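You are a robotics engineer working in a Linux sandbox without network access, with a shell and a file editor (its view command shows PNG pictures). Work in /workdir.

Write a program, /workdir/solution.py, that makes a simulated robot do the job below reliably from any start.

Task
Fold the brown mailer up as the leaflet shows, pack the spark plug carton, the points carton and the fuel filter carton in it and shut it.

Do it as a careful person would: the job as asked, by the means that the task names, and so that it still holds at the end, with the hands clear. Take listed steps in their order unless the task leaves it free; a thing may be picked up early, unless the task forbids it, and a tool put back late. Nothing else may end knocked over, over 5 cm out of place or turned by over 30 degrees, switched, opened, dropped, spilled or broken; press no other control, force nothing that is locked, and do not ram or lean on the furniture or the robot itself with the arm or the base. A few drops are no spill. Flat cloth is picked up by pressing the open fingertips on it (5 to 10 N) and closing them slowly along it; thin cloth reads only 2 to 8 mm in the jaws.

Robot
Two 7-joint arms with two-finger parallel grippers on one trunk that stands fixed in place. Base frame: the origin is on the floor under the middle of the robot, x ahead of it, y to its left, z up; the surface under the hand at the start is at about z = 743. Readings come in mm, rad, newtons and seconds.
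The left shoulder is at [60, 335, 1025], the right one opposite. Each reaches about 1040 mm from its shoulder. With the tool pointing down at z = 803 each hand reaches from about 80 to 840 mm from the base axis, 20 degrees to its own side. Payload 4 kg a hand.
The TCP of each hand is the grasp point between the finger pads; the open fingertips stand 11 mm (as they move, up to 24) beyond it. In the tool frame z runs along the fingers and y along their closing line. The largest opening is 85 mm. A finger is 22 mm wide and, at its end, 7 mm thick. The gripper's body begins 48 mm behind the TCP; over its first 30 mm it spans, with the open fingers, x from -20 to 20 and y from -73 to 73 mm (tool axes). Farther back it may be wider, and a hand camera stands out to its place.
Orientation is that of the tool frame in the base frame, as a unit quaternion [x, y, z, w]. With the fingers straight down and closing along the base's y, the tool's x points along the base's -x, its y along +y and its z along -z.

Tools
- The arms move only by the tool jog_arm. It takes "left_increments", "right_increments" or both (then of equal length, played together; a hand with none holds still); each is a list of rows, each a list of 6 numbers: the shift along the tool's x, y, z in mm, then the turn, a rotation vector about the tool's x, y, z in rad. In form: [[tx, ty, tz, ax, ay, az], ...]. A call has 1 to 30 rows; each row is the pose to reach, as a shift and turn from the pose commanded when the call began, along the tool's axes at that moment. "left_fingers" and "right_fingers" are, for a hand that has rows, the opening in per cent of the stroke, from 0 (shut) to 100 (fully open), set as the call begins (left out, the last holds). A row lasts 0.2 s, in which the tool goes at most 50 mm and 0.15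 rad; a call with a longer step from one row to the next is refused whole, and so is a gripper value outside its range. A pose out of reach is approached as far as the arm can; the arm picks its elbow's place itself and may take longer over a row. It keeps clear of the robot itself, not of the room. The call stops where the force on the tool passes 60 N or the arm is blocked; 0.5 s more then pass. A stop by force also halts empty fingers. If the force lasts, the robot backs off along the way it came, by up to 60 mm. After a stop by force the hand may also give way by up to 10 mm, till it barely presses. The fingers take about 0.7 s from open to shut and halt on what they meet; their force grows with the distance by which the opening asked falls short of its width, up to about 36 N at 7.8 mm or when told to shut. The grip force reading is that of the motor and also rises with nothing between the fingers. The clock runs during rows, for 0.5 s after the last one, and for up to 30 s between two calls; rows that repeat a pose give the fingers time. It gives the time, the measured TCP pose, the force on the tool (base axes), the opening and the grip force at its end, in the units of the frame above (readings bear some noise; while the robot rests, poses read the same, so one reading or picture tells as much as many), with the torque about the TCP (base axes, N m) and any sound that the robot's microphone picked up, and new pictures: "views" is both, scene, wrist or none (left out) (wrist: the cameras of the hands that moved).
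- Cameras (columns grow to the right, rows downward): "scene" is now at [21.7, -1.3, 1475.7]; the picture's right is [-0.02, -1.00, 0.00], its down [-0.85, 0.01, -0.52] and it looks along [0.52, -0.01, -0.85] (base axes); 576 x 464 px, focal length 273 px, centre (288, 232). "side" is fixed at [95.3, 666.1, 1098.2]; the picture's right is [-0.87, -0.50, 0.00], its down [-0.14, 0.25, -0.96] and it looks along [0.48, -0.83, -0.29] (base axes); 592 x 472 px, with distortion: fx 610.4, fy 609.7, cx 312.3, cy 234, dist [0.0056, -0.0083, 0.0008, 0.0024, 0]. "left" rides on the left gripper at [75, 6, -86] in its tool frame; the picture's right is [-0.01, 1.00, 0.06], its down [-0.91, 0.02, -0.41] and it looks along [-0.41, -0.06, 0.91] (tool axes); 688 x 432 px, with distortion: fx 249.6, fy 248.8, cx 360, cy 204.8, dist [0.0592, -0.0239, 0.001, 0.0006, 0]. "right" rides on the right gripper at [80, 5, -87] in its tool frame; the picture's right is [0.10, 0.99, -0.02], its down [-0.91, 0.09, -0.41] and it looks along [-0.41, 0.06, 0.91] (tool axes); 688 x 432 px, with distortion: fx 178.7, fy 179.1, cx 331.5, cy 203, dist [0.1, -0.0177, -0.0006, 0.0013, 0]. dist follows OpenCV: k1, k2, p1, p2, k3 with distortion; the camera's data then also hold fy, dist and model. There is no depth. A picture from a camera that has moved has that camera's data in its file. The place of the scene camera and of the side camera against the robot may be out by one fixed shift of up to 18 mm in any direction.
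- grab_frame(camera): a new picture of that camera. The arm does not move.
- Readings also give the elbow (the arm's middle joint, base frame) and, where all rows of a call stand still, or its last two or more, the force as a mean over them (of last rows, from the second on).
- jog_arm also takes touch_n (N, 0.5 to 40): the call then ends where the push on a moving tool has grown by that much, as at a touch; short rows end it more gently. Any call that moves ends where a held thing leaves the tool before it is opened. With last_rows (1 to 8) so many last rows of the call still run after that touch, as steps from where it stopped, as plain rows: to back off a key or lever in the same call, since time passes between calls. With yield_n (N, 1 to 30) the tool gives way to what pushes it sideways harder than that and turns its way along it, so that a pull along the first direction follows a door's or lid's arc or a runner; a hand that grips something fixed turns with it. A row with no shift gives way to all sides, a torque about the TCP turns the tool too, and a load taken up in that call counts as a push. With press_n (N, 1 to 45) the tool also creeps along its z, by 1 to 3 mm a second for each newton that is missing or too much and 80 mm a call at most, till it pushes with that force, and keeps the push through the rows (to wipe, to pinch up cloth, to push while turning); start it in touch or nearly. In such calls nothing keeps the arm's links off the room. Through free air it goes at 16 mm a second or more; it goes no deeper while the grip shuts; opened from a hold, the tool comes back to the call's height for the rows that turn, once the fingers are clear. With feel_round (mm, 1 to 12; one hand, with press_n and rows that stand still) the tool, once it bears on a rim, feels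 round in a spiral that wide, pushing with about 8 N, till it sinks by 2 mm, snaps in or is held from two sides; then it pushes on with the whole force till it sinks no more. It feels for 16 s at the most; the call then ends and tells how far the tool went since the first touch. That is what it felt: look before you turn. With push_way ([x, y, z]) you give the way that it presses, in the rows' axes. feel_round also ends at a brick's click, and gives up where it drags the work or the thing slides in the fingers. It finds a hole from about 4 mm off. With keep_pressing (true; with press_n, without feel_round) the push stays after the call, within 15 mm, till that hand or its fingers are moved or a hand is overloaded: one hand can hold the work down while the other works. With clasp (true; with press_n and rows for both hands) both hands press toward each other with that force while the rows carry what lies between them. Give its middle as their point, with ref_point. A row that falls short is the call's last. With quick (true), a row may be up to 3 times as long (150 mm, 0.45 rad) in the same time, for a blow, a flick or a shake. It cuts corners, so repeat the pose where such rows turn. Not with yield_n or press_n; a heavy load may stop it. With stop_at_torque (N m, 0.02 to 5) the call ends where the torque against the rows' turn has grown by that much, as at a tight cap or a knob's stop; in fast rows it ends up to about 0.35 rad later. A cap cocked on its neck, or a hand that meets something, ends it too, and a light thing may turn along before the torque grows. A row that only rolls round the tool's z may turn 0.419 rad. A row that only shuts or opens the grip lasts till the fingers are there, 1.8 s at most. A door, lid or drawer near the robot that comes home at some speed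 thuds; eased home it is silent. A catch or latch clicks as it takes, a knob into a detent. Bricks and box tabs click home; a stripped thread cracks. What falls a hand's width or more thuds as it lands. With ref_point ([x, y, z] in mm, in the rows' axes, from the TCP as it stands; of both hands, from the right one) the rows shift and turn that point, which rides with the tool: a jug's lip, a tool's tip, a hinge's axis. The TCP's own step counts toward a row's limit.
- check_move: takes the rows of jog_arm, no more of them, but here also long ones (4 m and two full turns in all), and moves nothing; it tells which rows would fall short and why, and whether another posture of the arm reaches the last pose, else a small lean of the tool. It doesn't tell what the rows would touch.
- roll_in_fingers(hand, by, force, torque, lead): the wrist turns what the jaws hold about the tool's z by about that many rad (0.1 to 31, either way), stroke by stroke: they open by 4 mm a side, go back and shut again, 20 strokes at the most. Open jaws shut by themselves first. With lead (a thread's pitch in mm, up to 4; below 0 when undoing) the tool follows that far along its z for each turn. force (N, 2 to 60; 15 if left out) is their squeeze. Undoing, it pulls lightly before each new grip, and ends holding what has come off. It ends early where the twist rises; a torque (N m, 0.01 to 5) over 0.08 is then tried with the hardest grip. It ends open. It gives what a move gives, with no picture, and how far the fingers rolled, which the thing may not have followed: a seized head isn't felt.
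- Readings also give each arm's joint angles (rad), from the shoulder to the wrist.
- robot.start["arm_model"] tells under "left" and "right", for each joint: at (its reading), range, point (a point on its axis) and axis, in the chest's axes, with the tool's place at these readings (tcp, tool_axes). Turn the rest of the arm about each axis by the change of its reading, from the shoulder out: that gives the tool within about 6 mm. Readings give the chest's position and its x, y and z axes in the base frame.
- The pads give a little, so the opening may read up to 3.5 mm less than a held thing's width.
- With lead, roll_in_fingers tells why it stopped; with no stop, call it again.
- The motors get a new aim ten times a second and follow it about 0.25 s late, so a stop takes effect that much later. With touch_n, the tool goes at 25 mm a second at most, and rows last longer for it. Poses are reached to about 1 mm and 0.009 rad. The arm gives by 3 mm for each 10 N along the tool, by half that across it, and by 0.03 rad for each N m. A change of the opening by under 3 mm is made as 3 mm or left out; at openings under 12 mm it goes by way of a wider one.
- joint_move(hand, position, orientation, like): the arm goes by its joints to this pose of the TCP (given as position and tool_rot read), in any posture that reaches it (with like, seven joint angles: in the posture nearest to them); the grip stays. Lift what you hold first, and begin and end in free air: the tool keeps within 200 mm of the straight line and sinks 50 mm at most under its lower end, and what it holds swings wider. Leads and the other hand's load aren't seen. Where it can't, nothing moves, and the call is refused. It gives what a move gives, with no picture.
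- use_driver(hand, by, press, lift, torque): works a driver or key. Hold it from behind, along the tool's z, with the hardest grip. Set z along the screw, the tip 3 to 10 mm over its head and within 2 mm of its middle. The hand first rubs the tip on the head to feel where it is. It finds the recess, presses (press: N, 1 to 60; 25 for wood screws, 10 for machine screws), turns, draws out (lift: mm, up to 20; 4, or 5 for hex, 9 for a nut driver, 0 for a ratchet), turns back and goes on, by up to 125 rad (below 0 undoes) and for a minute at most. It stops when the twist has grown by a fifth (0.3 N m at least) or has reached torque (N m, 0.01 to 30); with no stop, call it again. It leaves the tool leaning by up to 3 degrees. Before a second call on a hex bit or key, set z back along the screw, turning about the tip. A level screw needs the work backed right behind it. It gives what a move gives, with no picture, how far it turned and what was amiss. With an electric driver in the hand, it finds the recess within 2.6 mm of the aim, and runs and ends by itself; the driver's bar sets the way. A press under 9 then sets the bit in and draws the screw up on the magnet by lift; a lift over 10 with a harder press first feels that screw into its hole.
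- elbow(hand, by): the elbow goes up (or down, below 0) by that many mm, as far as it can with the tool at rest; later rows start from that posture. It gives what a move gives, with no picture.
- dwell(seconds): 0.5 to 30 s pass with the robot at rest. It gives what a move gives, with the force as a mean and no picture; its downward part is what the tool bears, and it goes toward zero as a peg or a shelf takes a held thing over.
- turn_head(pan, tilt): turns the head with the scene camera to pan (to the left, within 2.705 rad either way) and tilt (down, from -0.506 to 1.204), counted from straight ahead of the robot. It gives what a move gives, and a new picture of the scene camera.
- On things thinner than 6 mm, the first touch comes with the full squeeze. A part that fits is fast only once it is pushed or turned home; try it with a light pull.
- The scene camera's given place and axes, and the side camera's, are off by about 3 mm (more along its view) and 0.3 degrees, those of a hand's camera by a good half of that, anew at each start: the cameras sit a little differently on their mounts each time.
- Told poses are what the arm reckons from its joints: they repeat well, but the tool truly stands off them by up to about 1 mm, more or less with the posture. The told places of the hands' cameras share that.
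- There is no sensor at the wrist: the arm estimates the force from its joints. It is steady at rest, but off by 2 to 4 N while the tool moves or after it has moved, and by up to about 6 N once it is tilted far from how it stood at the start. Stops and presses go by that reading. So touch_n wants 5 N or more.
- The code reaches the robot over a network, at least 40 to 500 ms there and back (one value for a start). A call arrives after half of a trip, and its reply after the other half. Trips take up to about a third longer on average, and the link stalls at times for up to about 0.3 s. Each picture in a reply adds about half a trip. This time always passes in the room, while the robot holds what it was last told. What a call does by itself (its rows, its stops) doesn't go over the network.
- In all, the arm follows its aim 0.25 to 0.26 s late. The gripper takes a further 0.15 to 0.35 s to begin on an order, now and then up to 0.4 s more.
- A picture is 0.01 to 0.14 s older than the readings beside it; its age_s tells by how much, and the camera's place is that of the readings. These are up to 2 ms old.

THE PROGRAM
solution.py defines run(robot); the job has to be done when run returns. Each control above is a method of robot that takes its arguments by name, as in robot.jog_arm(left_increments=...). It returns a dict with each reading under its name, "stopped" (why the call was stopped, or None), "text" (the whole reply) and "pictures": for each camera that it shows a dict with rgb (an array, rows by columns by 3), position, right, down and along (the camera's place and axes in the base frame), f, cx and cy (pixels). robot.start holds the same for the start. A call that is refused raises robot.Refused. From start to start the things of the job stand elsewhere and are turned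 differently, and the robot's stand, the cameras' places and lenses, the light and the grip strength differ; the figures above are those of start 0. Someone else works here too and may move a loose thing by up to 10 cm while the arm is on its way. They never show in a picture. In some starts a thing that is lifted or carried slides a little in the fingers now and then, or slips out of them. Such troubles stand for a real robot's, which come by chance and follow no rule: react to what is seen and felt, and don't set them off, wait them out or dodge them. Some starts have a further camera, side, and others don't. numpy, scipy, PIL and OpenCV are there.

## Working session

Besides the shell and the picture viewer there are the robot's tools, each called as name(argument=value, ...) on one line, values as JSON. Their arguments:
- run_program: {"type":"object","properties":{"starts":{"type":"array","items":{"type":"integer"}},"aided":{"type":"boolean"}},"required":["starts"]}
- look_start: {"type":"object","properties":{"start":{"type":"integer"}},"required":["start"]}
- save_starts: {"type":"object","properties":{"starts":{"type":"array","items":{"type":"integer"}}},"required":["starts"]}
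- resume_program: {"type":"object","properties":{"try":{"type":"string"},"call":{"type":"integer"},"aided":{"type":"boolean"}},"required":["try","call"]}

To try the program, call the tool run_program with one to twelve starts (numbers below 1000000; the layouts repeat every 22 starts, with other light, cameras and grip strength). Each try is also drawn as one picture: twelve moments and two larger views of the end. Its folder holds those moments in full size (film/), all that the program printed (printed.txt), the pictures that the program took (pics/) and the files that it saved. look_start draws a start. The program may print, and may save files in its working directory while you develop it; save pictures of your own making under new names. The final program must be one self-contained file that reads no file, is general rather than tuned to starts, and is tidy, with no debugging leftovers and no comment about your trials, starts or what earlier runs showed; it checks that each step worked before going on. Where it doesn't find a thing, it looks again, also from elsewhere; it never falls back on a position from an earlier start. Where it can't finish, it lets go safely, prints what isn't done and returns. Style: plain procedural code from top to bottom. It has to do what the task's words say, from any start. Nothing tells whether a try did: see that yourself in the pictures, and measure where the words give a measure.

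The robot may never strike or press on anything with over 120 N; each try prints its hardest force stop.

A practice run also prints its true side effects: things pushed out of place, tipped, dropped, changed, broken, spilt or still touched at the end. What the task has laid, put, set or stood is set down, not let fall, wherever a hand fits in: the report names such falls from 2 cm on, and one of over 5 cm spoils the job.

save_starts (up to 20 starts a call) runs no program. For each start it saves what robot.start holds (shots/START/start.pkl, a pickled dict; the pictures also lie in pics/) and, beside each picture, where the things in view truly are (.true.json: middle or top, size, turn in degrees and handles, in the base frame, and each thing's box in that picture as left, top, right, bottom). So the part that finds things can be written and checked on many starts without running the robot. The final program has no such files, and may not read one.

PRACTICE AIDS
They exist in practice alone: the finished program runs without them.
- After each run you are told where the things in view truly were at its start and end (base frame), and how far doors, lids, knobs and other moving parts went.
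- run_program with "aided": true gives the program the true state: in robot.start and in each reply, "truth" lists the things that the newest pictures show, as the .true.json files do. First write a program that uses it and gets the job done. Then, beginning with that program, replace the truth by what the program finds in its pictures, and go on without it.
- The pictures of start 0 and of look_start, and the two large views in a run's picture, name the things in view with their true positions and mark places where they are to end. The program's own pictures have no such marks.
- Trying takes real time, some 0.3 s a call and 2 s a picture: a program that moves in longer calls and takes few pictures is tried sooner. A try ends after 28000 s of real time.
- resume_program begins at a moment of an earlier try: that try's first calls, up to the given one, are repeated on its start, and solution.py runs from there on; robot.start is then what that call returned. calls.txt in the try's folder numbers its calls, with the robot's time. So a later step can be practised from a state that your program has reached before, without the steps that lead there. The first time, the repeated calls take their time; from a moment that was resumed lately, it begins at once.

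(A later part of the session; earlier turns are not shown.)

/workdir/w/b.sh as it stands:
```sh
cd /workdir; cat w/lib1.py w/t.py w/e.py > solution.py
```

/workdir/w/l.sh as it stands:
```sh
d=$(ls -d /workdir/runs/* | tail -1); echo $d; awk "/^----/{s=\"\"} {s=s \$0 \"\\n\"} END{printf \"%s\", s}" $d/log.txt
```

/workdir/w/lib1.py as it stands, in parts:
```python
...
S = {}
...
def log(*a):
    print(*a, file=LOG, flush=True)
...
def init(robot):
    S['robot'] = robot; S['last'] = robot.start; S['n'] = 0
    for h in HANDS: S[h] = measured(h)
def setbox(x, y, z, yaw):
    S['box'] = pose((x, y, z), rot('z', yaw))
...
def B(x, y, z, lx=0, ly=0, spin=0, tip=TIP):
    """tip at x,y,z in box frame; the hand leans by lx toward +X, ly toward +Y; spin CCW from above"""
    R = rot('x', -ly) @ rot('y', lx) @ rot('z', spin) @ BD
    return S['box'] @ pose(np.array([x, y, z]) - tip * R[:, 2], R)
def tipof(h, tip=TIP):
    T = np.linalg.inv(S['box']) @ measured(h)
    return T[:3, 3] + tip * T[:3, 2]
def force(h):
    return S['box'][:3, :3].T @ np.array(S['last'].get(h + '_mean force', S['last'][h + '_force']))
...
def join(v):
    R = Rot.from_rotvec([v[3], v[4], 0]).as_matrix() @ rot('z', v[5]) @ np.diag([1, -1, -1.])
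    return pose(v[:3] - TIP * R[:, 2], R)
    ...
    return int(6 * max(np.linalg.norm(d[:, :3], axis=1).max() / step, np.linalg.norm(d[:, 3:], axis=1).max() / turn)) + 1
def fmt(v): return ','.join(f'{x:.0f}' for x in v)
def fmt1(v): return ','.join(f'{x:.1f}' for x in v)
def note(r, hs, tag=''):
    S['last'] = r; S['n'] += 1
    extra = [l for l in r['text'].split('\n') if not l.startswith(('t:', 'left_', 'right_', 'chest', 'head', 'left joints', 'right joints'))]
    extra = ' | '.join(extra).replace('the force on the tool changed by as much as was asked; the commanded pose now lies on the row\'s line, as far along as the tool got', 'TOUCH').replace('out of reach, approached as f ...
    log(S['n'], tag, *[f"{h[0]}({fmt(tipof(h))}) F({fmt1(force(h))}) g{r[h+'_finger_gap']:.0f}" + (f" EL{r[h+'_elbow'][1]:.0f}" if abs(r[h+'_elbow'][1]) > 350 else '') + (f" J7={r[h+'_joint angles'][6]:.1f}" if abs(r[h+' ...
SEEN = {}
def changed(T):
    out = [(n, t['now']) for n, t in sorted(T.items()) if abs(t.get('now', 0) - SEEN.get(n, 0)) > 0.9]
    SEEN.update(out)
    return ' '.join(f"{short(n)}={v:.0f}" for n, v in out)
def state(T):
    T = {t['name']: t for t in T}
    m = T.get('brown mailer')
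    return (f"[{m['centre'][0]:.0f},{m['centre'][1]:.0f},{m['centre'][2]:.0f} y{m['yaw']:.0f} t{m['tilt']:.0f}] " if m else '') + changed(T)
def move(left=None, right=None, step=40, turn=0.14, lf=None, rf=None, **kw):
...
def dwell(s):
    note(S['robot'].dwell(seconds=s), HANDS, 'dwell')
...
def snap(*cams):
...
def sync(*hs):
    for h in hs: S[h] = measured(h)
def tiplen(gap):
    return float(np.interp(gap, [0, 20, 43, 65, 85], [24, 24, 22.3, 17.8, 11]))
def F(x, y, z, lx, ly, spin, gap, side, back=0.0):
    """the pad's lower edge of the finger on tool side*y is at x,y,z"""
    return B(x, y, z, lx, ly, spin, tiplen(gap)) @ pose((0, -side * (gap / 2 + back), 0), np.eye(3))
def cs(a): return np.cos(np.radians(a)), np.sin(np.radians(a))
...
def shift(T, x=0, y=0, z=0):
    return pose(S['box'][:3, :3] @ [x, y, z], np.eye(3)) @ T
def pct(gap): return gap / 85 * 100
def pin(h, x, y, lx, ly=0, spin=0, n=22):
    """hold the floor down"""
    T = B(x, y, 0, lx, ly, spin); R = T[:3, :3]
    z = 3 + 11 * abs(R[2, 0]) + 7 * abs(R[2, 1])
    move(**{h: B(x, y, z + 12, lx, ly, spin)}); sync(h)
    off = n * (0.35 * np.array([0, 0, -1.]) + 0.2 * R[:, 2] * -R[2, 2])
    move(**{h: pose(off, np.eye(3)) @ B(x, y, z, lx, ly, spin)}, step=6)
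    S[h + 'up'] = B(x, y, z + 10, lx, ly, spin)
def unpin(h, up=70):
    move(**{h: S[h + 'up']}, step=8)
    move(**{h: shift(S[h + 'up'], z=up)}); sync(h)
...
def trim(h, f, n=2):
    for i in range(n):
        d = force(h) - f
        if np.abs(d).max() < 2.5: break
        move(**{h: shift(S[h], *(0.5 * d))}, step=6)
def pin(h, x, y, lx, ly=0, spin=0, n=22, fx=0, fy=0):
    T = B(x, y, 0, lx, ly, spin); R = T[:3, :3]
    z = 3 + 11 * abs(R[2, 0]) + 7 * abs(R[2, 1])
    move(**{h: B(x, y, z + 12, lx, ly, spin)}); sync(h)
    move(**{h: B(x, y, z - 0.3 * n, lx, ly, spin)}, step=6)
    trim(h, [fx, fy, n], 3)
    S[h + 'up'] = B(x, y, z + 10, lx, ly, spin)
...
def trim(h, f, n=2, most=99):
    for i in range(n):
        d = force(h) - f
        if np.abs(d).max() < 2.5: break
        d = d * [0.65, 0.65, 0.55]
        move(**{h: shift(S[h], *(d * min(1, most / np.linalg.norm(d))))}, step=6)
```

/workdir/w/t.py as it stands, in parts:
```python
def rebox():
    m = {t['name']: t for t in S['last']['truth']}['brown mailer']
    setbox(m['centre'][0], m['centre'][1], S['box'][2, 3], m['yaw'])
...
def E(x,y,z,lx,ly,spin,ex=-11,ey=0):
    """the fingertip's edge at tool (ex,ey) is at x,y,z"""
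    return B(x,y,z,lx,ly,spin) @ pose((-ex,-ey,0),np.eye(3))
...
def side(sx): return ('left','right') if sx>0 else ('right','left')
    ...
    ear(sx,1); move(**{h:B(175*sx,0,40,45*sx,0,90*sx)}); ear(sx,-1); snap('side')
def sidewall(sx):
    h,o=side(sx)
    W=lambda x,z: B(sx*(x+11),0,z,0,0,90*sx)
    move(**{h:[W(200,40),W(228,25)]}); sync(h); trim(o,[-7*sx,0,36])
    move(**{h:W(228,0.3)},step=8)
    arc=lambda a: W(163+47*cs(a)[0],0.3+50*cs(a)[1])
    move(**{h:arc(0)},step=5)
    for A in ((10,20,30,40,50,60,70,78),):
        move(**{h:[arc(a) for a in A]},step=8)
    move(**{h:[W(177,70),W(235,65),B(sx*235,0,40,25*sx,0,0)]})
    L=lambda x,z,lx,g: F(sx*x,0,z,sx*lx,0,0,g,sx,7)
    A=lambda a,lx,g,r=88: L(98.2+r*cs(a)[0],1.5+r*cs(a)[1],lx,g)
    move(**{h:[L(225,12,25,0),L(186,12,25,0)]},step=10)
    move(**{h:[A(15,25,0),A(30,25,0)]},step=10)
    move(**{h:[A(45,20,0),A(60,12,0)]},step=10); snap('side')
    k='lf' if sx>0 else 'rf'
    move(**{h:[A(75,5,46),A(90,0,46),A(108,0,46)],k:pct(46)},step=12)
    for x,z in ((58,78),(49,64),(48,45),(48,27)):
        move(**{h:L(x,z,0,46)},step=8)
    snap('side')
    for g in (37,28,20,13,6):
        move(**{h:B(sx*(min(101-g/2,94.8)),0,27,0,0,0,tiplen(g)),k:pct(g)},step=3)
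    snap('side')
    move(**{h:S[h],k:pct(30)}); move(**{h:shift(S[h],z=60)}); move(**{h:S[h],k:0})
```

```bash
cd /workdir
python - <<'P'
s=open('w/t.py').read()
s=s[:s.index('def sidewall')]+'''def sidewall(sx):
    h,o=side(sx); k='lf' if sx>0 else 'rf'
    L=lambda x,z,lx=0: E(sx*x,0,z,sx*lx,0,90*sx)
    K=lambda x,z,lx=25: E(sx*x,0,z,sx*lx,0,90*sx,11)
    A=lambda a,lx,r=77: L(98.2+r*cs(a)[0],1.5+r*cs(a)[1],lx)
    move(**{h:[L(200,40),L(228,25)]}); sync(h); trim(o,[-7*sx,0,36])
    move(**{h:L(228,0.3)},step=8)
    arc=lambda a: L(163+47*cs(a)[0],0.3+50*cs(a)[1])
    move(**{h:arc(0)},step=5)
    move(**{h:[arc(a) for a in (10,20,30,40,50,60,70,78)]},step=8)
    move(**{h:[L(195,50),L(228,35,20),L(228,18,42)]})
    move(**{h:[L(174,17,42),A(25,40),A(40,35),A(55,28),A(70,25,79),A(85,25,81)]},step=10)
    move(**{h:[K(x,z) for x,z in ((98,72),(89,70),(86,61),(85,53),(84,45))]},step=4)
    move(**{h:[K(86,70,20),L(110,100),L(140,110)]},step=15)
    g=46
    O=lambda a,lx,r=50,g=g: F(sx*(98.2+r*cs(a)[0]+2*cs(a)[1]),0,1.5+r*cs(a)[1]-2*cs(a)[0],sx*lx,0,0,g,-sx)
    C=lambda z,g: B(sx*min(100.5-g/2,94.8),0,z,0,0,0,tiplen(g))
    move(**{h:[shift(O(32,42),z=45),O(32,42)],k:pct(g)})
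    move(**{h:[O(50,42),O(65,38),O(80,27),O(89,17),C(44,46)]},step=8)
    move(**{h:C(41,28),k:pct(28)},step=4)
    move(**{h:C(30,14),k:pct(14)},step=4)
    move(**{h:[C(30,0)]*4,k:0},step=4)
    move(**{h:C(8,0)},step=3)
    move(**{h:C(tipof(h)[2],0)},step=5)
    move(**{h:S[h],k:pct(22)}); move(**{h:C(75,22)}); rebox()
    move(**{h:[B(sx*93,0,68)]*3,k:0}); move(**{h:B(sx*93,0,46)},step=4); move(**{h:B(sx*93,0,75)},step=8)
'''
open('w/t.py','w').write(s)
P
cat > w/e.py <<'E'
def run(robot):
    init(robot); setbox(0,0,736,0); rebox()
    S['right']=shift(S['right'],z=-19); S['rightup']=B(-30,0,20,-30,0,-90); sidewall(1)
    unpin('right'); move(right=B(-190,0,80,-20,0,-90)); rebox()
    move(B(20,0,90,30,0,90)); pin('left',20,0,30,0,90,35); snap('right')
    sidewall(-1); unpin('left'); move(B(150,0,150),B(-150,0,150)); snap('left','right','side','scene')
E
sh w/b.sh
```

```text
(no output)
```

resume_program(try="028_start4", call=98, aided=true)

```text
start 4: the program ran to its end; ended at 318 s after 62 calls; force stops 0; side effects: none; picture: runs/043_start4/film.png
truly, at the start (base frame, mm): brown mailer middle [565.0, 68.0, 737.0], turned 99.0 degrees; spark plug carton middle [593.0, -357.0, 748.0], turned 99.0 degrees; brown mailer inside top [561.0, 67.0, 739.0], turned 99.0 degrees; points carton middle [671.0, 442.0, 748.0], turned 66.0 degrees; fuel filter carton middle [680.0, -217.0, 748.0], turned -134.0 degrees; brown mailer right wall top middle [540.0, 225.0, 737.0], turned to 0.0 degrees (shut 90.0, open 0.0); brown mailer right inner wall middle [535.0, 257.0, 737.0], turned to 0.0 degrees (shut 90.0, open 0.0); brown mailer right back ear middle [463.0, 173.0, 737.0], turned to 0.0 degrees (shut 90.0, open 0.0);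 brown mailer right outer wall middle [545.0, 193.0, 737.0], turned to -0.0 degrees (shut 90.0, open 0.0); brown mailer left inner wall middle [595.0, -122.0, 737.0], turned to 0.0 degrees (shut 90.0, open 0.0); brown mailer right lid wing middle [380.0, 148.0, 737.0], turned to 0.0 degrees (shut 90.0, open 0.0); brown mailer right front ear middle [629.0, 199.0, 737.0], turned to -0.0 degrees (shut 90.0, open 0.0); brown mailer left wall top middle [590.0, -90.0, 737.0], turned to 0.0 degrees (shut 90.0, open 0.0); brown mailer back wall middle [480.0, 54.0, 737.0], turned to -0.0 degrees (shut 90.0, open 0.0); brown mailer left outer wall middle [585.0, -58.0, 737.0], turned to -0.0 degrees (shut 90.0, open 0.0); brown mailer lid middle [397.0, 41.0, 737.0], turned to -0.0 degrees (shut 90.0, open 0.0)
truly, at the end (base frame, mm): brown mailer middle [524.0, 92.0, 737.0], turned 95.0 degrees; spark plug carton middle [593.0, -357.0, 748.0], turned 99.0 degrees; brown mailer inside top [520.0, 92.0, 739.0], turned 95.0 degrees; points carton middle [671.0, 442.0, 748.0], turned 66.0 degrees; fuel filter carton middle [680.0, -217.0, 748.0], turned -134.0 degrees; brown mailer left inner wall middle [536.0, -54.0, 796.0], turned to 5.4 degrees (shut 90.0, open 0.0); brown mailer right inner wall middle [513.0, 226.0, 791.0], turned to 4.3 degrees (shut 90.0, open 0.0); brown mailer left lid wing middle [428.0, -25.0, 832.0], turned to 0.9 degrees (shut 90.0, open 0.0); brown mailer right lid wing middle [410.0, 191.0, 832.0], turned to 0.0 degrees (shut 90.0, open 0.0); brown mailer right wall top middle [511.0, 242.0, 763.0], turned to 92.4 degrees (shut 90.0, open 0.0); brown mailer left wall top middle [536.0, -59.0, 764.0], turned to 70.5 degrees (shut 90.0, open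 0.0); brown mailer left front ear middle [568.0, -5.0, 768.0], turned to 78.0 degrees (shut 90.0, open 0.0); brown mailer left back ear middle [496.0, -11.0, 768.0], turned to 77.7 degrees (shut 90.0, open 0.0); brown mailer right back ear middle [481.0, 183.0, 768.0], turned to 90.6 degrees (shut 90.0, open 0.0); brown mailer right front ear middle [551.0, 189.0, 768.0], turned to 92.1 degrees (shut 90.0, open 0.0); brown mailer right outer wall middle [513.0, 217.0, 749.0], turned to 23.1 degrees (shut 90.0, open 0.0)
truly, parts that move: brown mailer right wall top turns from 90 (shut) to 0 (open) degrees: 0 at the start, 0 to 161.4 on the way, 92.4 at the end; brown mailer right inner wall turns from 90 (shut) to 0 (open) degrees: 0 at the start, -25.6 to 66.6 on the way, 4.3 at the end; brown mailer right back ear turns from 90 (shut) to 0 (open) degrees: 0 at the start, -77.4 to 162.2 on the way, 90.6 at the end; brown mailer right outer wall turns from 90 (shut) to 0 (open) degrees: -0 at the start, -3.5 to 87.9 on the way, 23.1 at the end; brown mailer left inner wall turns from 90 (shut) to 0 (open) degrees: 0 at the start, -35.8 to 86.5 on the way, 5.4 at the end; brown mailer right lid wing turns from 90 (shut) to 0 (open) degrees: 0 at the start, 0 to 0 on the way, 0 at the end; brown mailer right front ear turns from 90 (shut) to 0 (open) degrees: -0 at the start, -78.3 to 164.1 on the way, 92.1 at the end; brown mailer left wall top turns from 90 (shut) to 0 (open) degrees: 0 at the start, 0 to 125.5 on the way, 70.5 at the end
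```

```bash
cd /workdir && sh w/l.sh
```

```text
/workdir/runs/043_start4
1  l(239,-0,25) F(0.6,-0.9,-1.1) g0  [535,31,737 y92 t0] back=81 front=86 Lbe=92 Lfe=91 Lwing=1 lid=-39
2  r(-32,-0,8) F(-6.9,3.3,38.8) g0  [535,31,737 y92 t0] 
3  r(-32,-0,8) F(-6.6,-0.3,34.8) g0  [535,31,737 y92 t0] 
4  l(239,0,0) F(0.5,-0.9,0.3) g0  [535,31,737 y92 t0] 
5  l(229,0,0) F(10.4,-1.8,0.8) g0  [535,31,737 y92 t0] Rbe=91
6  l(183,-0,50) F(1.4,-0.4,0.7) g0  [535,31,737 y92 t0] Rfe=92 Rinner=67 Router=2 Rtop=12
7  l(236,-0,12) F(1.7,-1.1,1.5) g0 EL392  [535,31,737 y92 t0] Rinner=31 Router=0 Rtop=1
8  l(114,-0,77) F(3.5,-0.7,1.2) g0  [535,31,737 y92 t0] Rinner=42 Router=75 Rtop=6
9  l(70,-0,52) F(-0.4,-2.6,6.0) g0  [535,31,737 y92 t0] Rbe=89 Rinner=66 Router=88 Rtop=77
10  l(150,-0,110) F(0.1,-1.5,-0.5) g0  [535,31,737 y92 t0] Rbe=88 Rinner=33 Router=47 Rtop=37
11  l(131,-1,39) F(12.8,2.2,5.7) g49 EL397  [535,31,737 y92 t0] Rinner=30 Router=13 Rtop=80
12  l(80,-1,55) F(3.1,4.1,26.6) g49  [535,31,737 y92 t0] Rbe=95 Rinner=-20 Router=71 Rtop=113
13  l(86,-1,54) F(1.3,3.7,26.0) g48  [535,31,737 y92 t0] back=83 Rbe=84 Rinner=-11 Router=65 Rtop=109
14  l(107,-1,40) F(17.9,5.8,24.4) g45  [535,31,737 y92 t0] back=89 front=89 Rfe=84 Rinner=-26 Router=42 Rtop=137
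15  l(107,-1,40) F(17.1,5.8,24.7) g45  [535,31,737 y92 t0] 
16  l(110,-2,13) F(19.2,0.5,14.0) g37  [535,26,737 y92 t0] back=90 front=92 Rbe=86 Rfe=86 Rinner=-13 Router=-0 Rtop=161
17  l(109,-2,13) F(18.3,-2.0,6.9) g37  [535,26,737 y92 t0] 
18  l(110,-3,16) F(0.8,-1.4,4.8) g32  [535,26,739 y92 t1] Louter=1 Rbe=83 Rfe=82 Router=-4
19  l(89,-0,73) F(-0.3,-2.8,-0.9) g22 stopped in row 2 (left hand): the held thing left the tool; the commanded pose is now the measured one [529,29,737 y95 t0] back=87 front=74 Rbe=85 Rfe=92 Rinner=2 Router=12 Rtop=92
20  l(90,1,74) F(-0.5,-2.3,-0.4) g22  [529,29,737 y95 t0] 
21  l(93,0,68) F(-0.1,-0.5,-0.4) g0  [529,29,737 y95 t0] 
22  l(94,0,46) F(-0.1,-1.6,1.1) g0  [529,29,737 y95 t0] back=88
23  l(93,1,75) F(0.4,-1.1,-0.5) g0  [529,29,737 y95 t0] back=87
24  r(-33,-3,38) F(-1.0,0.6,0.2) g0  [529,29,737 y95 t0] 
25  r(-33,-4,108) F(-0.8,0.2,0.1) g0  [529,29,737 y95 t0] 
26  r(-189,0,80) F(1.2,0.2,1.4) g0  [529,29,737 y95 t0] 
27  l(20,-0,90) F(3.3,-0.2,-0.6) g0  [529,29,737 y95 t0] 
28  l(21,0,20) F(2.2,-0.2,-0.2) g0  [529,29,737 y95 t0] 
29  l(20,-0,8) F(6.0,4.2,20.3) g0  [529,29,737 y95 t0] 
30  l(20,-0,8) F(3.4,2.7,31.5) g0  [529,29,737 y95 t0] Rtop=93
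31  l(20,-0,8) F(0.4,0.3,33.1) g0  [529,29,737 y95 t0] 
    32 right [529,29,737 y95 t0] 
33  r(-239,-0,25) F(-0.6,0.9,1.0) g0  [529,29,737 y95 t0] 
34  l(20,-0,8) F(6.4,2.0,38.8) g0  [529,29,737 y95 t0] 
35  l(20,-0,8) F(6.5,0.0,35.1) g0  [529,29,737 y95 t0] 
36  r(-239,0,0) F(1.0,-0.5,1.3) g0  [529,29,737 y95 t0] 
37  r(-230,-0,1) F(-11.1,-0.2,0.5) g0  [529,29,737 y95 t0] Louter=-0
38  r(-186,-0,56) F(-4.7,3.6,12.5) g0  [529,29,737 y95 t0] Linner=77 Ltop=2
39  r(-236,0,11) F(-0.2,0.2,1.6) g0 EL-402  [529,29,737 y95 t0] Linner=36
40  r(-115,0,77) F(-1.9,1.9,2.5) g0  [529,29,737 y95 t0] Linner=55 Louter=70 Ltop=6
41  r(-69,-2,57) F(1.2,-0.9,13.9) g0  [529,29,737 y95 t0] back=85 front=75 Lbe=92 Lfe=94 Linner=86 Louter=90 Ltop=48
42  r(-151,-0,109) F(1.6,-0.6,-0.3) g0  [529,29,737 y95 t0] Lfe=88 Linner=42 Louter=48 Ltop=24
43  r(-134,-1,40) F(-14.1,4.7,7.6) g49 EL-414  [529,29,737 y95 t0] Lbe=92 Linner=48 Louter=13 Ltop=60 Router=13
44  r(-80,-1,55) F(-5.2,7.4,26.7) g50  [529,29,737 y95 t0] Lfe=98 Linner=-22 Louter=73 Ltop=110
45  r(-88,-1,55) F(-2.5,9.5,29.0) g47  [529,29,737 y95 t0] front=76 Lfe=82 Linner=-8 Louter=65 Ltop=102
46  r(-114,-2,39) F(-3.8,1.6,2.7) g17 stopped in row 4 (right hand): the held thing left the tool; the commanded pose is now the measured one [530,47,737 y95 t0] front=83 Lbe=71 Lfe=70 Linner=-10 Louter=14 Ltop=115 Router=19
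47  r(-91,-0,30) F(-4.2,0.2,2.6) g16  [526,73,737 y95 t0] Lbe=73 Lfe=73 Linner=2 Louter=1 Ltop=113 lid=-40
48  r(-92,-1,32) F(-4.9,-0.0,4.8) g3  [524,92,737 y95 t0] Linner=-10 Louter=-0 Ltop=100 Rbe=91
49  r(-89,-3,21) F(-2.4,2.8,23.0) g3  [524,92,737 y95 t0] Linner=-36 Ltop=126
50  r(-92,-2,22) F(-2.3,-1.6,3.4) g3  [524,92,737 y95 t0] Linner=-8 Ltop=98
51  r(-93,-2,22) F(0.7,0.8,1.5) g22  [524,92,737 y95 t0] Linner=1 Louter=13 Ltop=70
52  r(-85,1,76) F(0.5,1.9,0.2) g22  [524,92,737 y95 t0] Louter=16
53  r(-88,1,71) F(-0.1,0.8,0.9) g0  [524,92,737 y95 t0] back=83 Lbe=78 Lfe=78 Linner=5 Louter=24
54  r(-88,1,49) F(0.4,0.5,3.1) g0  [524,92,737 y95 t0] 
55  r(-88,1,77) F(0.4,1.2,0.2) g0  [524,92,737 y95 t0] 
56  l(-43,-6,37) F(2.1,0.0,-1.8) g0  [524,92,737 y95 t0] 
57  l(-44,-4,108) F(1.4,-1.0,-0.5) g0  [524,92,737 y95 t0] 
58  l(150,-0,150) F(-0.4,-2.7,0.6) g0 r(-146,0,152) F(1.3,0.8,0.9) g0  [524,92,737 y95 t0] Rinner=4 Router=23
    62 left right side scene [524,92,737 y95 t0] 
```

```bash
cd /workdir && python - <<'P'
s=open('w/t.py').read()
s=s.replace("move(**{h:[shift(O(32,42),z=45),O(32,42)],k:pct(g)})","move(**{h:[shift(O(50,42),x=75*sx,z=35),shift(O(50,42),x=60*sx,z=2)],k:pct(g)})")
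s=s.replace("[K(86,70,20),L(110,100),L(140,110)]","[K(86,70,20),L(110,90),L(160,95)]")
s=s.replace("    move(**{h:C(8,0)},step=3)\n","    r=move(**{h:C(8,0)},step=3)\n    if 'click' not in r['text']: raise SystemExit\n")
open('w/t.py','w').write(s)
s=open('w/lib1.py').read()
s=s.replace("""    return (f"[{m['centre'][0]:.0f},{m['centre'][1]:.0f},{m['centre'][2]:.0f} y{m['yaw']:.0f} t{m['tilt']:.0f}] " if m else '') + changed(T)""","""    b = f"[{m['centre'][0]:.0f},{m['centre'][1]:.0f},{m['centre'][2]:.0f} y{m['yaw']:.0f} t{m['tilt']:.0f}] " if m else ''
    same = b == SEEN.get('b'); SEEN['b'] = b
    return ('' if same else b) + changed(T)""")
s=s.replace("F({fmt1(force(h))}) g{r[h+'_finger_gap']:.0f}\"","F({fmt(force(h))})\" + (f\" g{r[h+'_finger_gap']:.0f}\" if r[h+'_finger_gap'] > 1 else '')")
s=s.replace("def fmt(v): return ','.join(f'{x:.0f}' for x in v)","def fmt(v): return ','.join(str(int(round(x))) for x in v)")
s=s.replace(".replace('out of reach, a",".replace('the held thing left the tool; the commanded pose is now the measured one', 'LEFT').replace('out of reach, a")
open('w/lib1.py','w').write(s)
P
sh w/b.sh
```

```text
(no output)
```

resume_program(try="028_start4", call=98, aided=true)

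```text
start 4: the program ran to its end; ended at 243 s after 17 calls; force stops 0; side effects: spares box is still touched; spares box right side is still touched; spares box right inner is still touched; picture: runs/044_start4/film.png
truly, at the start (base frame, mm): brown mailer middle [565.0, 68.0, 737.0], turned 99.0 degrees; spark plug carton middle [593.0, -357.0, 748.0], turned 99.0 degrees; brown mailer inside top [561.0, 67.0, 739.0], turned 99.0 degrees; points carton middle [671.0, 442.0, 748.0], turned 66.0 degrees; fuel filter carton middle [680.0, -217.0, 748.0], turned -134.0 degrees; brown mailer right wall top middle [540.0, 225.0, 737.0], turned to 0.0 degrees (shut 90.0, open 0.0); brown mailer right inner wall middle [535.0, 257.0, 737.0], turned to 0.0 degrees (shut 90.0, open 0.0); brown mailer right back ear middle [463.0, 173.0, 737.0], turned to 0.0 degrees (shut 90.0, open 0.0); brown mailer right outer wall middle [545.0, 193.0, 737.0], turned to -0.0 degrees (shut 90.0, open 0.0); brown mailer left inner wall middle [595.0, -122.0, 737.0], turned to 0.0 degrees (shut 90.0, open 0.0); brown mailer right lid wing middle [380.0, 148.0, 737.0], turned to 0.0 degrees (shut 90.0, open 0.0); brown mailer right front ear middle [629.0, 199.0, 737.0], turned to -0.0 degrees (shut 90.0, open 0.0); brown mailer left wall top middle [590.0, -90.0, 737.0], turned to 0.0 degrees (shut 90.0, open 0.0); brown mailer back wall middle [480.0, 54.0, 737.0], turned to -0.0 degrees (shut 90.0, open 0.0); brown mailer left outer wall middle [585.0, -58.0, 737.0], turned to -0.0 degrees (shut 90.0, open 0.0); brown mailer lid middle [397.0, 41.0, 737.0], turned to -0.0 degrees (shut 90.0, open 0.0)
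truly, at the end (base frame, mm): brown mailer middle [536.0, 32.0, 737.0], turned 92.0 degrees; spark plug carton middle [593.0, -357.0, 748.0], turned 99.0 degrees; brown mailer inside top [532.0, 32.0, 739.0], turned 92.0 degrees; points carton middle [671.0, 442.0, 748.0], turned 66.0 degrees; fuel filter carton middle [680.0, -217.0, 748.0], turned -134.0 degrees; brown mailer right wall top middle [532.0, 127.0, 797.0], turned to 60.5 degrees (shut 90.0, open 0.0); brown mailer right inner wall middle [533.0, 124.0, 770.0], turned to 119.0 degrees (shut 90.0, open 0.0); brown mailer right outer wall middle [532.0, 130.0, 767.0], turned to 90.4 degrees (shut 90.0, open 0.0); brown mailer right front ear middle [567.0, 128.0, 767.0], turned to 90.0 degrees (shut 90.0, open 0.0); brown mailer right back ear middle [497.0, 125.0, 768.0], turned to 90.0 degrees (shut 90.0, open 0.0); brown mailer left back ear middle [503.0, -64.0, 768.0], turned to 91.5 degrees (shut 90.0, open 0.0); brown mailer left front ear middle [573.0, -61.0, 767.0], turned to 91.4 degrees (shut 90.0, open 0.0); brown mailer back wall middle [475.0, 30.0, 766.0], turned to 81.8 degrees (shut 90.0, open 0.0); brown mailer front wall middle [595.0, 34.0, 766.0], turned to 84.9 degrees (shut 90.0, open 0.0); brown mailer left outer wall middle [540.0, -96.0, 737.0], turned to 0.0 degrees (shut 90.0, open 0.0); brown mailer right lid wing middle [426.0, 136.0, 833.0], turned to 0.0 degrees (shut 90.0, open 0.0)
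truly, parts that move: brown mailer right wall top turns from 90 (shut) to 0 (open) degrees: 0 at the start, 0 to 60.5 on the way, 60.5 at the end; brown mailer right inner wall turns from 90 (shut) to 0 (open) degrees: 0 at the start, 0 to 121.3 on the way, 119 at the end; brown mailer right back ear turns from 90 (shut) to 0 (open) degrees: 0 at the start, 0 to 90.6 on the way, 90 at the end; brown mailer right outer wall turns from 90 (shut) to 0 (open) degrees: -0 at the start, -0 to 90.5 on the way, 90.4 at the end; brown mailer left inner wall turns from 90 (shut) to 0 (open) degrees: 0 at the start, 0 to 0 on the way, 0 at the end; brown mailer right lid wing turns from 90 (shut) to 0 (open) degrees: 0 at the start, 0 to 0 on the way, 0 at the end; brown mailer right front ear turns from 90 (shut) to 0 (open) degrees: -0 at the start, -0 to 92.2 on the way, 90 at the end; brown mailer left wall top turns from 90 (shut) to 0 (open) degrees: 0 at the start, 0 to 0.1 on the way, 0.1 at the end
```

```bash
cd /workdir && sh w/l.sh
```

```text
/workdir/runs/044_start4
1  l(239,0,25) F(1,-1,-1)  [535,31,737 y92 t0] back=81 front=86 Lbe=92 Lfe=91 Lwing=1 lid=-39
2  r(-32,0,8) F(-7,3,39)  
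3  r(-32,0,8) F(-6,0,35)  
4  l(239,0,0) F(0,-1,0)  
5  l(229,0,0) F(11,-2,1)  Rbe=91
6  l(185,0,56) F(5,5,14)  Rfe=92 Rinner=78
7  l(236,0,11) F(2,-1,1) EL393  Rinner=37 Rtop=1
8  l(115,0,77) F(3,-1,1)  Rinner=53 Router=70 Rtop=6
9  l(70,0,51) F(0,-1,5)  front=85 Rbe=89 Rfe=91 Rinner=87 Router=87 Rtop=59
10  l(170,0,95) F(1,-1,0)  Rbe=88 Rinner=42 Router=46 Rtop=28
11  l(172,0,54) F(2,-1,1) g46 EL425  
12  l(77,0,42) F(0,-1,1) g46  Rbe=90 Rinner=72 Router=88 Rtop=48
13  l(86,0,41) F(-1,-2,2) g28  Rinner=87 Rtop=50
14  l(93,0,31) F(1,-2,1) g13 stopped in row 4 (left hand): LEFT [535,32,737 y92 t0] Rfe=90 Rinner=117 Router=90 Rtop=55
15  l(94,-1,31) F(1,-1,3) g13  [536,32,737 y92 t0] 
16  l(95,-1,30) F(2,-1,4) g9  Rinner=121 Rtop=58
17  l(95,-2,26) F(7,7,34) g9  Rinner=119 Rtop=60
```

```bash
cd /workdir && python - <<'P'
s=open('w/t.py').read()
i=s.index("    move(**{h:[L(174,17,42)"); j=s.index("    g=46\n")
s=s[:i]+'''    iron(sx); pinch(sx)
def iron(sx):
    h,o=side(sx); k='lf' if sx>0 else 'rf'
    L=lambda x,z,lx=0: E(sx*x,0,z,sx*lx,0,90*sx)
    A=lambda a,lx,r=77: L(98.2+r*cs(a)[0],1.5+r*cs(a)[1],lx)
    move(**{h:[L(174,17,42),A(25,40),A(40,35),A(55,28),A(70,20),A(85,10),L(88,77)]},step=10)
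    for x,z in ((79,68),(74,62),(70,57),(72,50),(75,42)):
        move(**{h:L(x,z)},step=4)
    move(**{h:[L(76,62),L(80,75),L(110,90),L(160,95)]},step=15)
def pinch(sx):
    h,o=side(sx); k='lf' if sx>0 else 'rf'
'''+s[j:]
open('w/t.py','w').write(s)
P
cat > w/e.py <<'E'
def run(robot):
    init(robot); setbox(0,0,736,0); rebox()
    S['right']=shift(S['right'],z=-19); S['rightup']=B(-30,0,20,-30,0,-90); iron(1); pinch(1)
    sync('right'); unpin('right'); move(right=B(-190,0,80,-20,0,-90)); rebox()
    move(B(20,0,90,30,0,90)); pin('left',20,0,30,0,90,35); snap('right')
    sidewall(-1); unpin('left'); move(B(150,0,150),B(-150,0,150)); snap('left','right','side','scene')
E
sh w/b.sh
```

```text
(no output)
```

resume_program(try="044_start4", call=105, aided=true)

```text
start 4: the program ran to its end; ended at 244 s after 13 calls; force stops 0; side effects: spares box is still touched; spares box right side is still touched; spares box right inner is still touched; picture: runs/045_start4/film.png
truly, at the start (base frame, mm): brown mailer middle [565.0, 68.0, 737.0], turned 99.0 degrees; spark plug carton middle [593.0, -357.0, 748.0], turned 99.0 degrees; brown mailer inside top [561.0, 67.0, 739.0], turned 99.0 degrees; points carton middle [671.0, 442.0, 748.0], turned 66.0 degrees; fuel filter carton middle [680.0, -217.0, 748.0], turned -134.0 degrees; brown mailer right wall top middle [540.0, 225.0, 737.0], turned to 0.0 degrees (shut 90.0, open 0.0); brown mailer right inner wall middle [535.0, 257.0, 737.0], turned to 0.0 degrees (shut 90.0, open 0.0); brown mailer right back ear middle [463.0, 173.0, 737.0], turned to 0.0 degrees (shut 90.0, open 0.0); brown mailer right outer wall middle [545.0, 193.0, 737.0], turned to -0.0 degrees (shut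 90.0, open 0.0); brown mailer left inner wall middle [595.0, -122.0, 737.0], turned to 0.0 degrees (shut 90.0, open 0.0); brown mailer right lid wing middle [380.0, 148.0, 737.0], turned to 0.0 degrees (shut 90.0, open 0.0); brown mailer right front ear middle [629.0, 199.0, 737.0], turned to -0.0 degrees (shut 90.0, open 0.0); brown mailer left wall top middle [590.0, -90.0, 737.0], turned to 0.0 degrees (shut 90.0, open 0.0); brown mailer back wall middle [480.0, 54.0, 737.0], turned to -0.0 degrees (shut 90.0, open 0.0); brown mailer left outer wall middle [585.0, -58.0, 737.0], turned to -0.0 degrees (shut 90.0, open 0.0); brown mailer lid middle [397.0, 41.0, 737.0], turned to -0.0 degrees (shut 90.0, open 0.0)
truly, at the end (base frame, mm): brown mailer middle [535.0, 31.0, 737.0], turned 92.0 degrees; spark plug carton middle [593.0, -357.0, 748.0], turned 99.0 degrees; brown mailer inside top [531.0, 31.0, 739.0], turned 92.0 degrees; points carton middle [671.0, 442.0, 748.0], turned 66.0 degrees; fuel filter carton middle [680.0, -217.0, 748.0], turned -134.0 degrees; brown mailer right wall top middle [532.0, 126.0, 796.0], turned to 75.5 degrees (shut 90.0, open 0.0); brown mailer right inner wall middle [532.0, 118.0, 769.0], turned to 94.7 degrees (shut 90.0, open 0.0); brown mailer right outer wall middle [532.0, 129.0, 767.0], turned to 89.5 degrees (shut 90.0, open 0.0); brown mailer right front ear middle [566.0, 127.0, 767.0], turned to 89.5 degrees (shut 90.0, open 0.0); brown mailer right back ear middle [497.0, 125.0, 768.0], turned to 89.5 degrees (shut 90.0, open 0.0); brown mailer left front ear middle [571.0, -62.0, 767.0], turned to 91.4 degrees (shut 90.0, open 0.0); brown mailer left back ear middle [502.0, -64.0, 768.0], turned to 91.5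 degrees (shut 90.0, open 0.0); brown mailer front wall middle [593.0, 33.0, 766.0], turned to 85.6 degrees (shut 90.0, open 0.0); brown mailer back wall middle [475.0, 29.0, 766.0], turned to 82.9 degrees (shut 90.0, open 0.0); brown mailer left outer wall middle [538.0, -97.0, 737.0], turned to 0.0 degrees (shut 90.0, open 0.0); brown mailer right lid wing middle [428.0, 136.0, 834.0], turned to 0.0 degrees (shut 90.0, open 0.0)
truly, parts that move: brown mailer right wall top turns from 90 (shut) to 0 (open) degrees: 0 at the start, 0 to 80.9 on the way, 75.5 at the end; brown mailer right inner wall turns from 90 (shut) to 0 (open) degrees: 0 at the start, 0 to 94.7 on the way, 94.7 at the end; brown mailer right back ear turns from 90 (shut) to 0 (open) degrees: 0 at the start, 0 to 97.7 on the way, 89.5 at the end; brown mailer right outer wall turns from 90 (shut) to 0 (open) degrees: -0 at the start, -0 to 91.4 on the way, 89.5 at the end; brown mailer left inner wall turns from 90 (shut) to 0 (open) degrees: 0 at the start, 0 to 0 on the way, 0 at the end; brown mailer right lid wing turns from 90 (shut) to 0 (open) degrees: 0 at the start, 0 to 0 on the way, 0 at the end; brown mailer right front ear turns from 90 (shut) to 0 (open) degrees: -0 at the start, -0 to 108.5 on the way, 89.5 at the end; brown mailer left wall top turns from 90 (shut) to 0 (open) degrees: 0 at the start, 0 to 0.1 on the way, 0.1 at the end
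```

```bash
cd /workdir && sh w/l.sh
```

```text
/workdir/runs/045_start4
1  l(98,1,78) F(0,-1,3)  [535,31,737 y92 t0] back=81 front=86 Lbe=92 Lfe=91 Rbe=91 Rfe=92 Rinner=59 Router=83 Rtop=7
2  l(90,1,69) F(1,-3,4)  Rinner=77 Router=87 Rtop=11
3  l(86,1,68) F(2,0,11)  Router=91 Rtop=12
4  l(81,1,65) F(2,0,15)  Rbe=98 Rfe=108 Rinner=56 Rtop=46
5  l(80,0,62) F(0,1,22)  Rbe=94 Rfe=92 Rinner=49 Rtop=75
6  l(81,0,61) F(-1,5,36)  Rbe=91 Rinner=51 Router=89 Rtop=81
7  l(171,1,96) F(-1,-1,1)  Rbe=89 Rinner=41 Router=49 Rtop=40
8  l(174,1,54) F(2,-1,1) g46 EL426  
9  l(79,0,42) F(1,-3,0) g46  Rinner=58 Router=87 Rtop=62
10  l(87,1,40) F(0,-2,2) g28  Rinner=70 Rtop=70
11  l(92,0,33) F(-1,0,8) g16  back=83 Rbe=90 Rfe=90 Rinner=88 Router=89 Rtop=80
12  l(93,0,33) F(-2,-1,6) g14  Rfe=89 Rinner=93 Rtop=77
13  l(92,-1,28) F(2,7,37) g15  Rinner=95 Rtop=76
```

```bash
cd /workdir && python - <<'P'
s=open('w/t.py').read()
s=s.replace("C(30,14),k:pct(14)","C(17,20),k:pct(20)").replace("[C(30,0)]*4,k:0","[C(17,0)]*5,k:0").replace("C(8,0)},step=3","C(-4,0)},step=3")
open('w/t.py','w').write(s)
s=open('w/e.py').read().replace("iron(1); ","")
open('w/e.py','w').write(s)
P
sh w/b.sh
```

```text
(no output)
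```

resume_program(try="045_start4", call=112, aided=true)

```text
start 4: the program ran to its end; ended at 246 s after 7 calls; force stops 0; side effects: spares box is still touched; spares box right side is still touched; spares box right inner is still touched; picture: runs/046_start4/film.png
truly, at the start (base frame, mm): brown mailer middle [565.0, 68.0, 737.0], turned 99.0 degrees; spark plug carton middle [593.0, -357.0, 748.0], turned 99.0 degrees; brown mailer inside top [561.0, 67.0, 739.0], turned 99.0 degrees; points carton middle [671.0, 442.0, 748.0], turned 66.0 degrees; fuel filter carton middle [680.0, -217.0, 748.0], turned -134.0 degrees; brown mailer right wall top middle [540.0, 225.0, 737.0], turned to 0.0 degrees (shut 90.0, open 0.0); brown mailer right inner wall middle [535.0, 257.0, 737.0], turned to 0.0 degrees (shut 90.0, open 0.0); brown mailer right back ear middle [463.0, 173.0, 737.0], turned to 0.0 degrees (shut 90.0, open 0.0); brown mailer right outer wall middle [545.0, 193.0, 737.0], turned to -0.0 degrees (shut 90.0, open 0.0); brown mailer left inner wall middle [595.0, -122.0, 737.0], turned to 0.0 degrees (shut 90.0, open 0.0); brown mailer right lid wing middle [380.0, 148.0, 737.0], turned to 0.0 degrees (shut 90.0, open 0.0); brown mailer right front ear middle [629.0, 199.0, 737.0], turned to -0.0 degrees (shut 90.0, open 0.0); brown mailer left wall top middle [590.0, -90.0, 737.0], turned to 0.0 degrees (shut 90.0, open 0.0); brown mailer back wall middle [480.0, 54.0, 737.0], turned to -0.0 degrees (shut 90.0, open 0.0); brown mailer left outer wall middle [585.0, -58.0, 737.0], turned to -0.0 degrees (shut 90.0, open 0.0); brown mailer lid middle [397.0, 41.0, 737.0], turned to -0.0 degrees (shut 90.0,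 open 0.0)
truly, at the end (base frame, mm): brown mailer middle [536.0, 32.0, 737.0], turned 92.0 degrees; spark plug carton middle [593.0, -357.0, 748.0], turned 99.0 degrees; brown mailer inside top [532.0, 31.0, 739.0], turned 92.0 degrees; points carton middle [671.0, 442.0, 748.0], turned 66.0 degrees; fuel filter carton middle [680.0, -217.0, 748.0], turned -134.0 degrees; brown mailer right outer wall middle [533.0, 130.0, 767.0], turned to 89.8 degrees (shut 90.0, open 0.0); brown mailer right inner wall middle [533.0, 124.0, 769.0], turned to 107.0 degrees (shut 90.0, open 0.0); brown mailer right front ear middle [566.0, 128.0, 767.0], turned to 89.5 degrees (shut 90.0, open 0.0); brown mailer right back ear middle [498.0, 125.0, 768.0], turned to 89.5 degrees (shut 90.0, open 0.0); brown mailer left back ear middle [504.0, -64.0, 768.0], turned to 91.4 degrees (shut 90.0, open 0.0); brown mailer left front ear middle [573.0, -62.0, 767.0], turned to 91.2 degrees (shut 90.0, open 0.0); brown mailer back wall middle [476.0, 30.0, 766.0], turned to 83.7 degrees (shut 90.0, open 0.0); brown mailer front wall middle [595.0, 34.0, 766.0], turned to 85.6 degrees (shut 90.0, open 0.0); brown mailer left outer wall middle [540.0, -96.0, 737.0], turned to 0.0 degrees (shut 90.0, open 0.0); brown mailer left wall top middle [541.0, -128.0, 737.0], turned to 0.1 degrees (shut 90.0, open 0.0); brown mailer right lid wing middle [430.0, 136.0, 834.0], turned to 0.0 degrees (shut 90.0, open 0.0)
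truly, parts that move: brown mailer right wall top turns from 90 (shut) to 0 (open) degrees: 0 at the start, 0 to 86.5 on the way, 73.1 at the end; brown mailer right inner wall turns from 90 (shut) to 0 (open) degrees: 0 at the start, 0 to 107 on the way, 107 at the end; brown mailer right back ear turns from 90 (shut) to 0 (open) degrees: 0 at the start, 0 to 97.7 on the way, 89.5 at the end; brown mailer right outer wall turns from 90 (shut) to 0 (open) degrees: -0 at the start, -0 to 91.4 on the way, 89.8 at the end; brown mailer left inner wall turns from 90 (shut) to 0 (open) degrees: 0 at the start, 0 to 0 on the way, 0 at the end; brown mailer right lid wing turns from 90 (shut) to 0 (open) degrees: 0 at the start, 0 to 0 on the way, 0 at the end; brown mailer right front ear turns from 90 (shut) to 0 (open) degrees: -0 at the start, -0 to 108.5 on the way, 89.5 at the end; brown mailer left wall top turns from 90 (shut) to 0 (open) degrees: 0 at the start, 0 to 0.1 on the way, 0.1 at the end
```

```bash
cd /workdir && sh w/l.sh
```

```text
/workdir/runs/046_start4
1  l(174,0,53) F(3,-1,1) g46 EL424  [535,31,737 y92 t0] back=82 front=86 Lbe=92 Lfe=91 Rbe=89 Rfe=92 Rinner=41 Router=49 Rtop=40
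2  l(79,0,41) F(1,-3,0) g46  Rinner=59 Router=87 Rtop=62
3  l(87,0,40) F(0,0,1) g29  Rinner=71 Rtop=68
4  l(90,-1,26) F(0,-1,0) g21 stopped in row 4 (left hand): LEFT back=83 Rbe=90 Rfe=90 Rinner=79 Router=89 Rtop=83
5  l(90,-1,19) F(0,-1,3) g21  [535,32,737 y92 t0] Rinner=78 Rtop=86
6  l(93,-1,20) F(-1,-1,4) g15  Rinner=99 Rtop=73
7  l(95,-4,3) F(2,-3,10) g9  [536,32,737 y92 t0] Rinner=107
```

```bash
cd /workdir && cat > w/e.py <<'E'
def run(robot):
    init(robot); setbox(0,0,736,0); rebox()
    sx=1; h,o=side(sx); k='lf'
    C=lambda z,g: B(sx*min(100.5-g/2,94.8),0,z,0,0,0,tiplen(g))
    G=lambda: log('   grip',S['last']['left_grasp_force'],S['last']['left_finger_gap'])
    G(); dwell(2); G()
    for g in (0,0,0):
        move(**{h:[C(19,0)]*3,k:g}); G()
    for z in (12,6,0,-5):
        move(**{h:C(z,0)},step=3); G()
E
sh w/b.sh
```

```text
(no output)
```

resume_program(try="046_start4", call=118, aided=true)

```text
start 4: the program ran to its end; ended at 255 s after 8 calls; force stops 0; side effects: spares box is still touched; spares box right side is still touched; spares box right inner is still touched; picture: runs/047_start4/film.png
truly, at the start (base frame, mm): brown mailer middle [565.0, 68.0, 737.0], turned 99.0 degrees; spark plug carton middle [593.0, -357.0, 748.0], turned 99.0 degrees; brown mailer inside top [561.0, 67.0, 739.0], turned 99.0 degrees; points carton middle [671.0, 442.0, 748.0], turned 66.0 degrees; fuel filter carton middle [680.0, -217.0, 748.0], turned -134.0 degrees; brown mailer right wall top middle [540.0, 225.0, 737.0], turned to 0.0 degrees (shut 90.0, open 0.0); brown mailer right inner wall middle [535.0, 257.0, 737.0], turned to 0.0 degrees (shut 90.0, open 0.0); brown mailer right back ear middle [463.0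, 173.0, 737.0], turned to 0.0 degrees (shut 90.0, open 0.0); brown mailer right outer wall middle [545.0, 193.0, 737.0], turned to -0.0 degrees (shut 90.0, open 0.0); brown mailer left inner wall middle [595.0, -122.0, 737.0], turned to 0.0 degrees (shut 90.0, open 0.0); brown mailer right lid wing middle [380.0, 148.0, 737.0], turned to 0.0 degrees (shut 90.0, open 0.0); brown mailer right front ear middle [629.0, 199.0, 737.0], turned to -0.0 degrees (shut 90.0, open 0.0); brown mailer left wall top middle [590.0, -90.0, 737.0], turned to 0.0 degrees (shut 90.0, open 0.0); brown mailer back wall middle [480.0, 54.0, 737.0], turned to -0.0 degrees (shut 90.0, open 0.0); brown mailer left outer wall middle [585.0, -58.0, 737.0], turned to -0.0 degrees (shut 90.0, open 0.0); brown mailer lid middle [397.0, 41.0, 737.0], turned to -0.0 degrees (shut 90.0, open 0.0)
truly, at the end (base frame, mm): brown mailer middle [535.0, 32.0, 737.0], turned 92.0 degrees; spark plug carton middle [593.0, -357.0, 748.0], turned 99.0 degrees; brown mailer inside top [531.0, 32.0, 739.0], turned 92.0 degrees; points carton middle [671.0, 442.0, 748.0], turned 66.0 degrees; fuel filter carton middle [680.0, -217.0, 748.0], turned -134.0 degrees; brown mailer right inner wall middle [532.0, 124.0, 768.0], turned to 98.2 degrees (shut 90.0, open 0.0); brown mailer right outer wall middle [532.0, 131.0, 767.0], turned to 90.1 degrees (shut 90.0, open 0.0); brown mailer right wall top middle [532.0, 127.0, 796.0], turned to 82.2 degrees (shut 90.0, open 0.0); brown mailer right front ear middle [565.0, 128.0, 766.0], turned to 89.7 degrees (shut 90.0, open 0.0); brown mailer right back ear middle [499.0, 126.0, 766.0], turned to 89.7 degrees (shut 90.0, open 0.0); brown mailer left back ear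 middle [505.0, -63.0, 766.0], turned to 91.5 degrees (shut 90.0, open 0.0); brown mailer left front ear middle [571.0, -61.0, 766.0], turned to 91.4 degrees (shut 90.0, open 0.0); brown mailer back wall middle [477.0, 30.0, 766.0], turned to 87.0 degrees (shut 90.0, open 0.0); brown mailer front wall middle [593.0, 34.0, 766.0], turned to 87.5 degrees (shut 90.0, open 0.0); brown mailer left outer wall middle [539.0, -95.0, 737.0], turned to 0.0 degrees (shut 90.0, open 0.0); brown mailer left wall top middle [540.0, -127.0, 737.0], turned to 0.1 degrees (shut 90.0, open 0.0)
truly, parts that move: brown mailer right wall top turns from 90 (shut) to 0 (open) degrees: 0 at the start, 0 to 86.5 on the way, 82.2 at the end; brown mailer right inner wall turns from 90 (shut) to 0 (open) degrees: 0 at the start, 0 to 109.8 on the way, 98.2 at the end; brown mailer right back ear turns from 90 (shut) to 0 (open) degrees: 0 at the start, 0 to 89.9 on the way, 89.7 at the end; brown mailer right outer wall turns from 90 (shut) to 0 (open) degrees: -0 at the start, -0 to 90.2 on the way, 90.1 at the end; brown mailer left inner wall turns from 90 (shut) to 0 (open) degrees: 0 at the start, 0 to 0 on the way, 0 at the end; brown mailer right lid wing turns from 90 (shut) to 0 (open) degrees: 0 at the start, 0 to 0 on the way, 0 at the end; brown mailer right front ear turns from 90 (shut) to 0 (open) degrees: -0 at the start, -0 to 91.6 on the way, 89.7 at the end; brown mailer left wall top turns from 90 (shut) to 0 (open) degrees: 0 at the start, 0 to 0.1 on the way, 0.1 at the end
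```

```bash
cd /workdir && sh w/l.sh
```

```text
/workdir/runs/047_start4
   grip 15.5 14.9
1 dwell l(93,-1,19) F(0,-1,4) g14 r(-32,-1,8) F(-1,1,3)  [535,32,737 y92 t0] back=84 front=86 Lbe=92 Lfe=91 Rbe=89 Rfe=89 Rinner=101 Router=89 Rtop=72
   grip 14.8 14.5
2  l(95,-1,19) F(-1,-2,5) g9  Rinner=110 Rtop=70
   grip 23.3 9.2
3  l(95,-1,19) F(-1,-2,5) g9  
   grip 23.0 9.2
4  l(95,-1,19) F(-1,-2,5) g9  
   grip 22.6 9.2
5  l(95,-1,19) F(1,3,19) g9  
   grip 22.8 9.2
6  l(95,-1,19) F(3,6,28) g9  
   grip 22.8 9.2
7  l(95,-1,16) F(3,6,34) g9 heard: click, click back=86 front=87 Rinner=99 Router=90 Rtop=82
   grip 22.3 9.2
8  l(95,-3,12) F(3,6,34) g9  
   grip 22.3 9.2
```

```bash
cd /workdir
python - <<'P'
s=open('w/t.py').read()
i=s.index("    move(**{h:C(17,20)"); j=s.index("    move(**{h:C(tipof")
s=s[:i]+'''    move(**{h:C(20,19),k:pct(19)},step=4)
    for i in range(4):
        if move(**{h:[C(20,0)]*3,k:0})[h+'_finger_gap']<10.5 and i: break
    r=move(**{h:C(-6,0)},step=3)
    if 'click' not in r['text']: raise SystemExit
'''+s[j:]
s=s.replace("""    for x,z in ((79,68),(74,62),(70,57),(72,50),(75,42)):
        move(**{h:L(x,z)},step=4)
""","""    move(**{h:[L(x,z) for x,z in ((79,68),(74,62),(70,57),(72,50),(75,42))]},step=3)
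""")
open('w/t.py','w').write(s)
P
cat > w/e.py <<'E'
def run(robot):
    init(robot); setbox(0,0,736,0); rebox()
    S['right']=shift(S['right'],z=-19); S['rightup']=B(-30,0,20,-30,0,-90); pinch(1)
    sync('right'); unpin('right'); move(right=B(-190,0,80,-20,0,-90)); rebox()
    move(B(20,0,90,30,0,90)); pin('left',20,0,30,0,90,35); snap('right')
    sidewall(-1); sync('left'); unpin('left'); move(B(150,0,150),B(-150,0,150)); snap('left','right','side','scene')
E
sh w/b.sh
```

```text
(no output)
```

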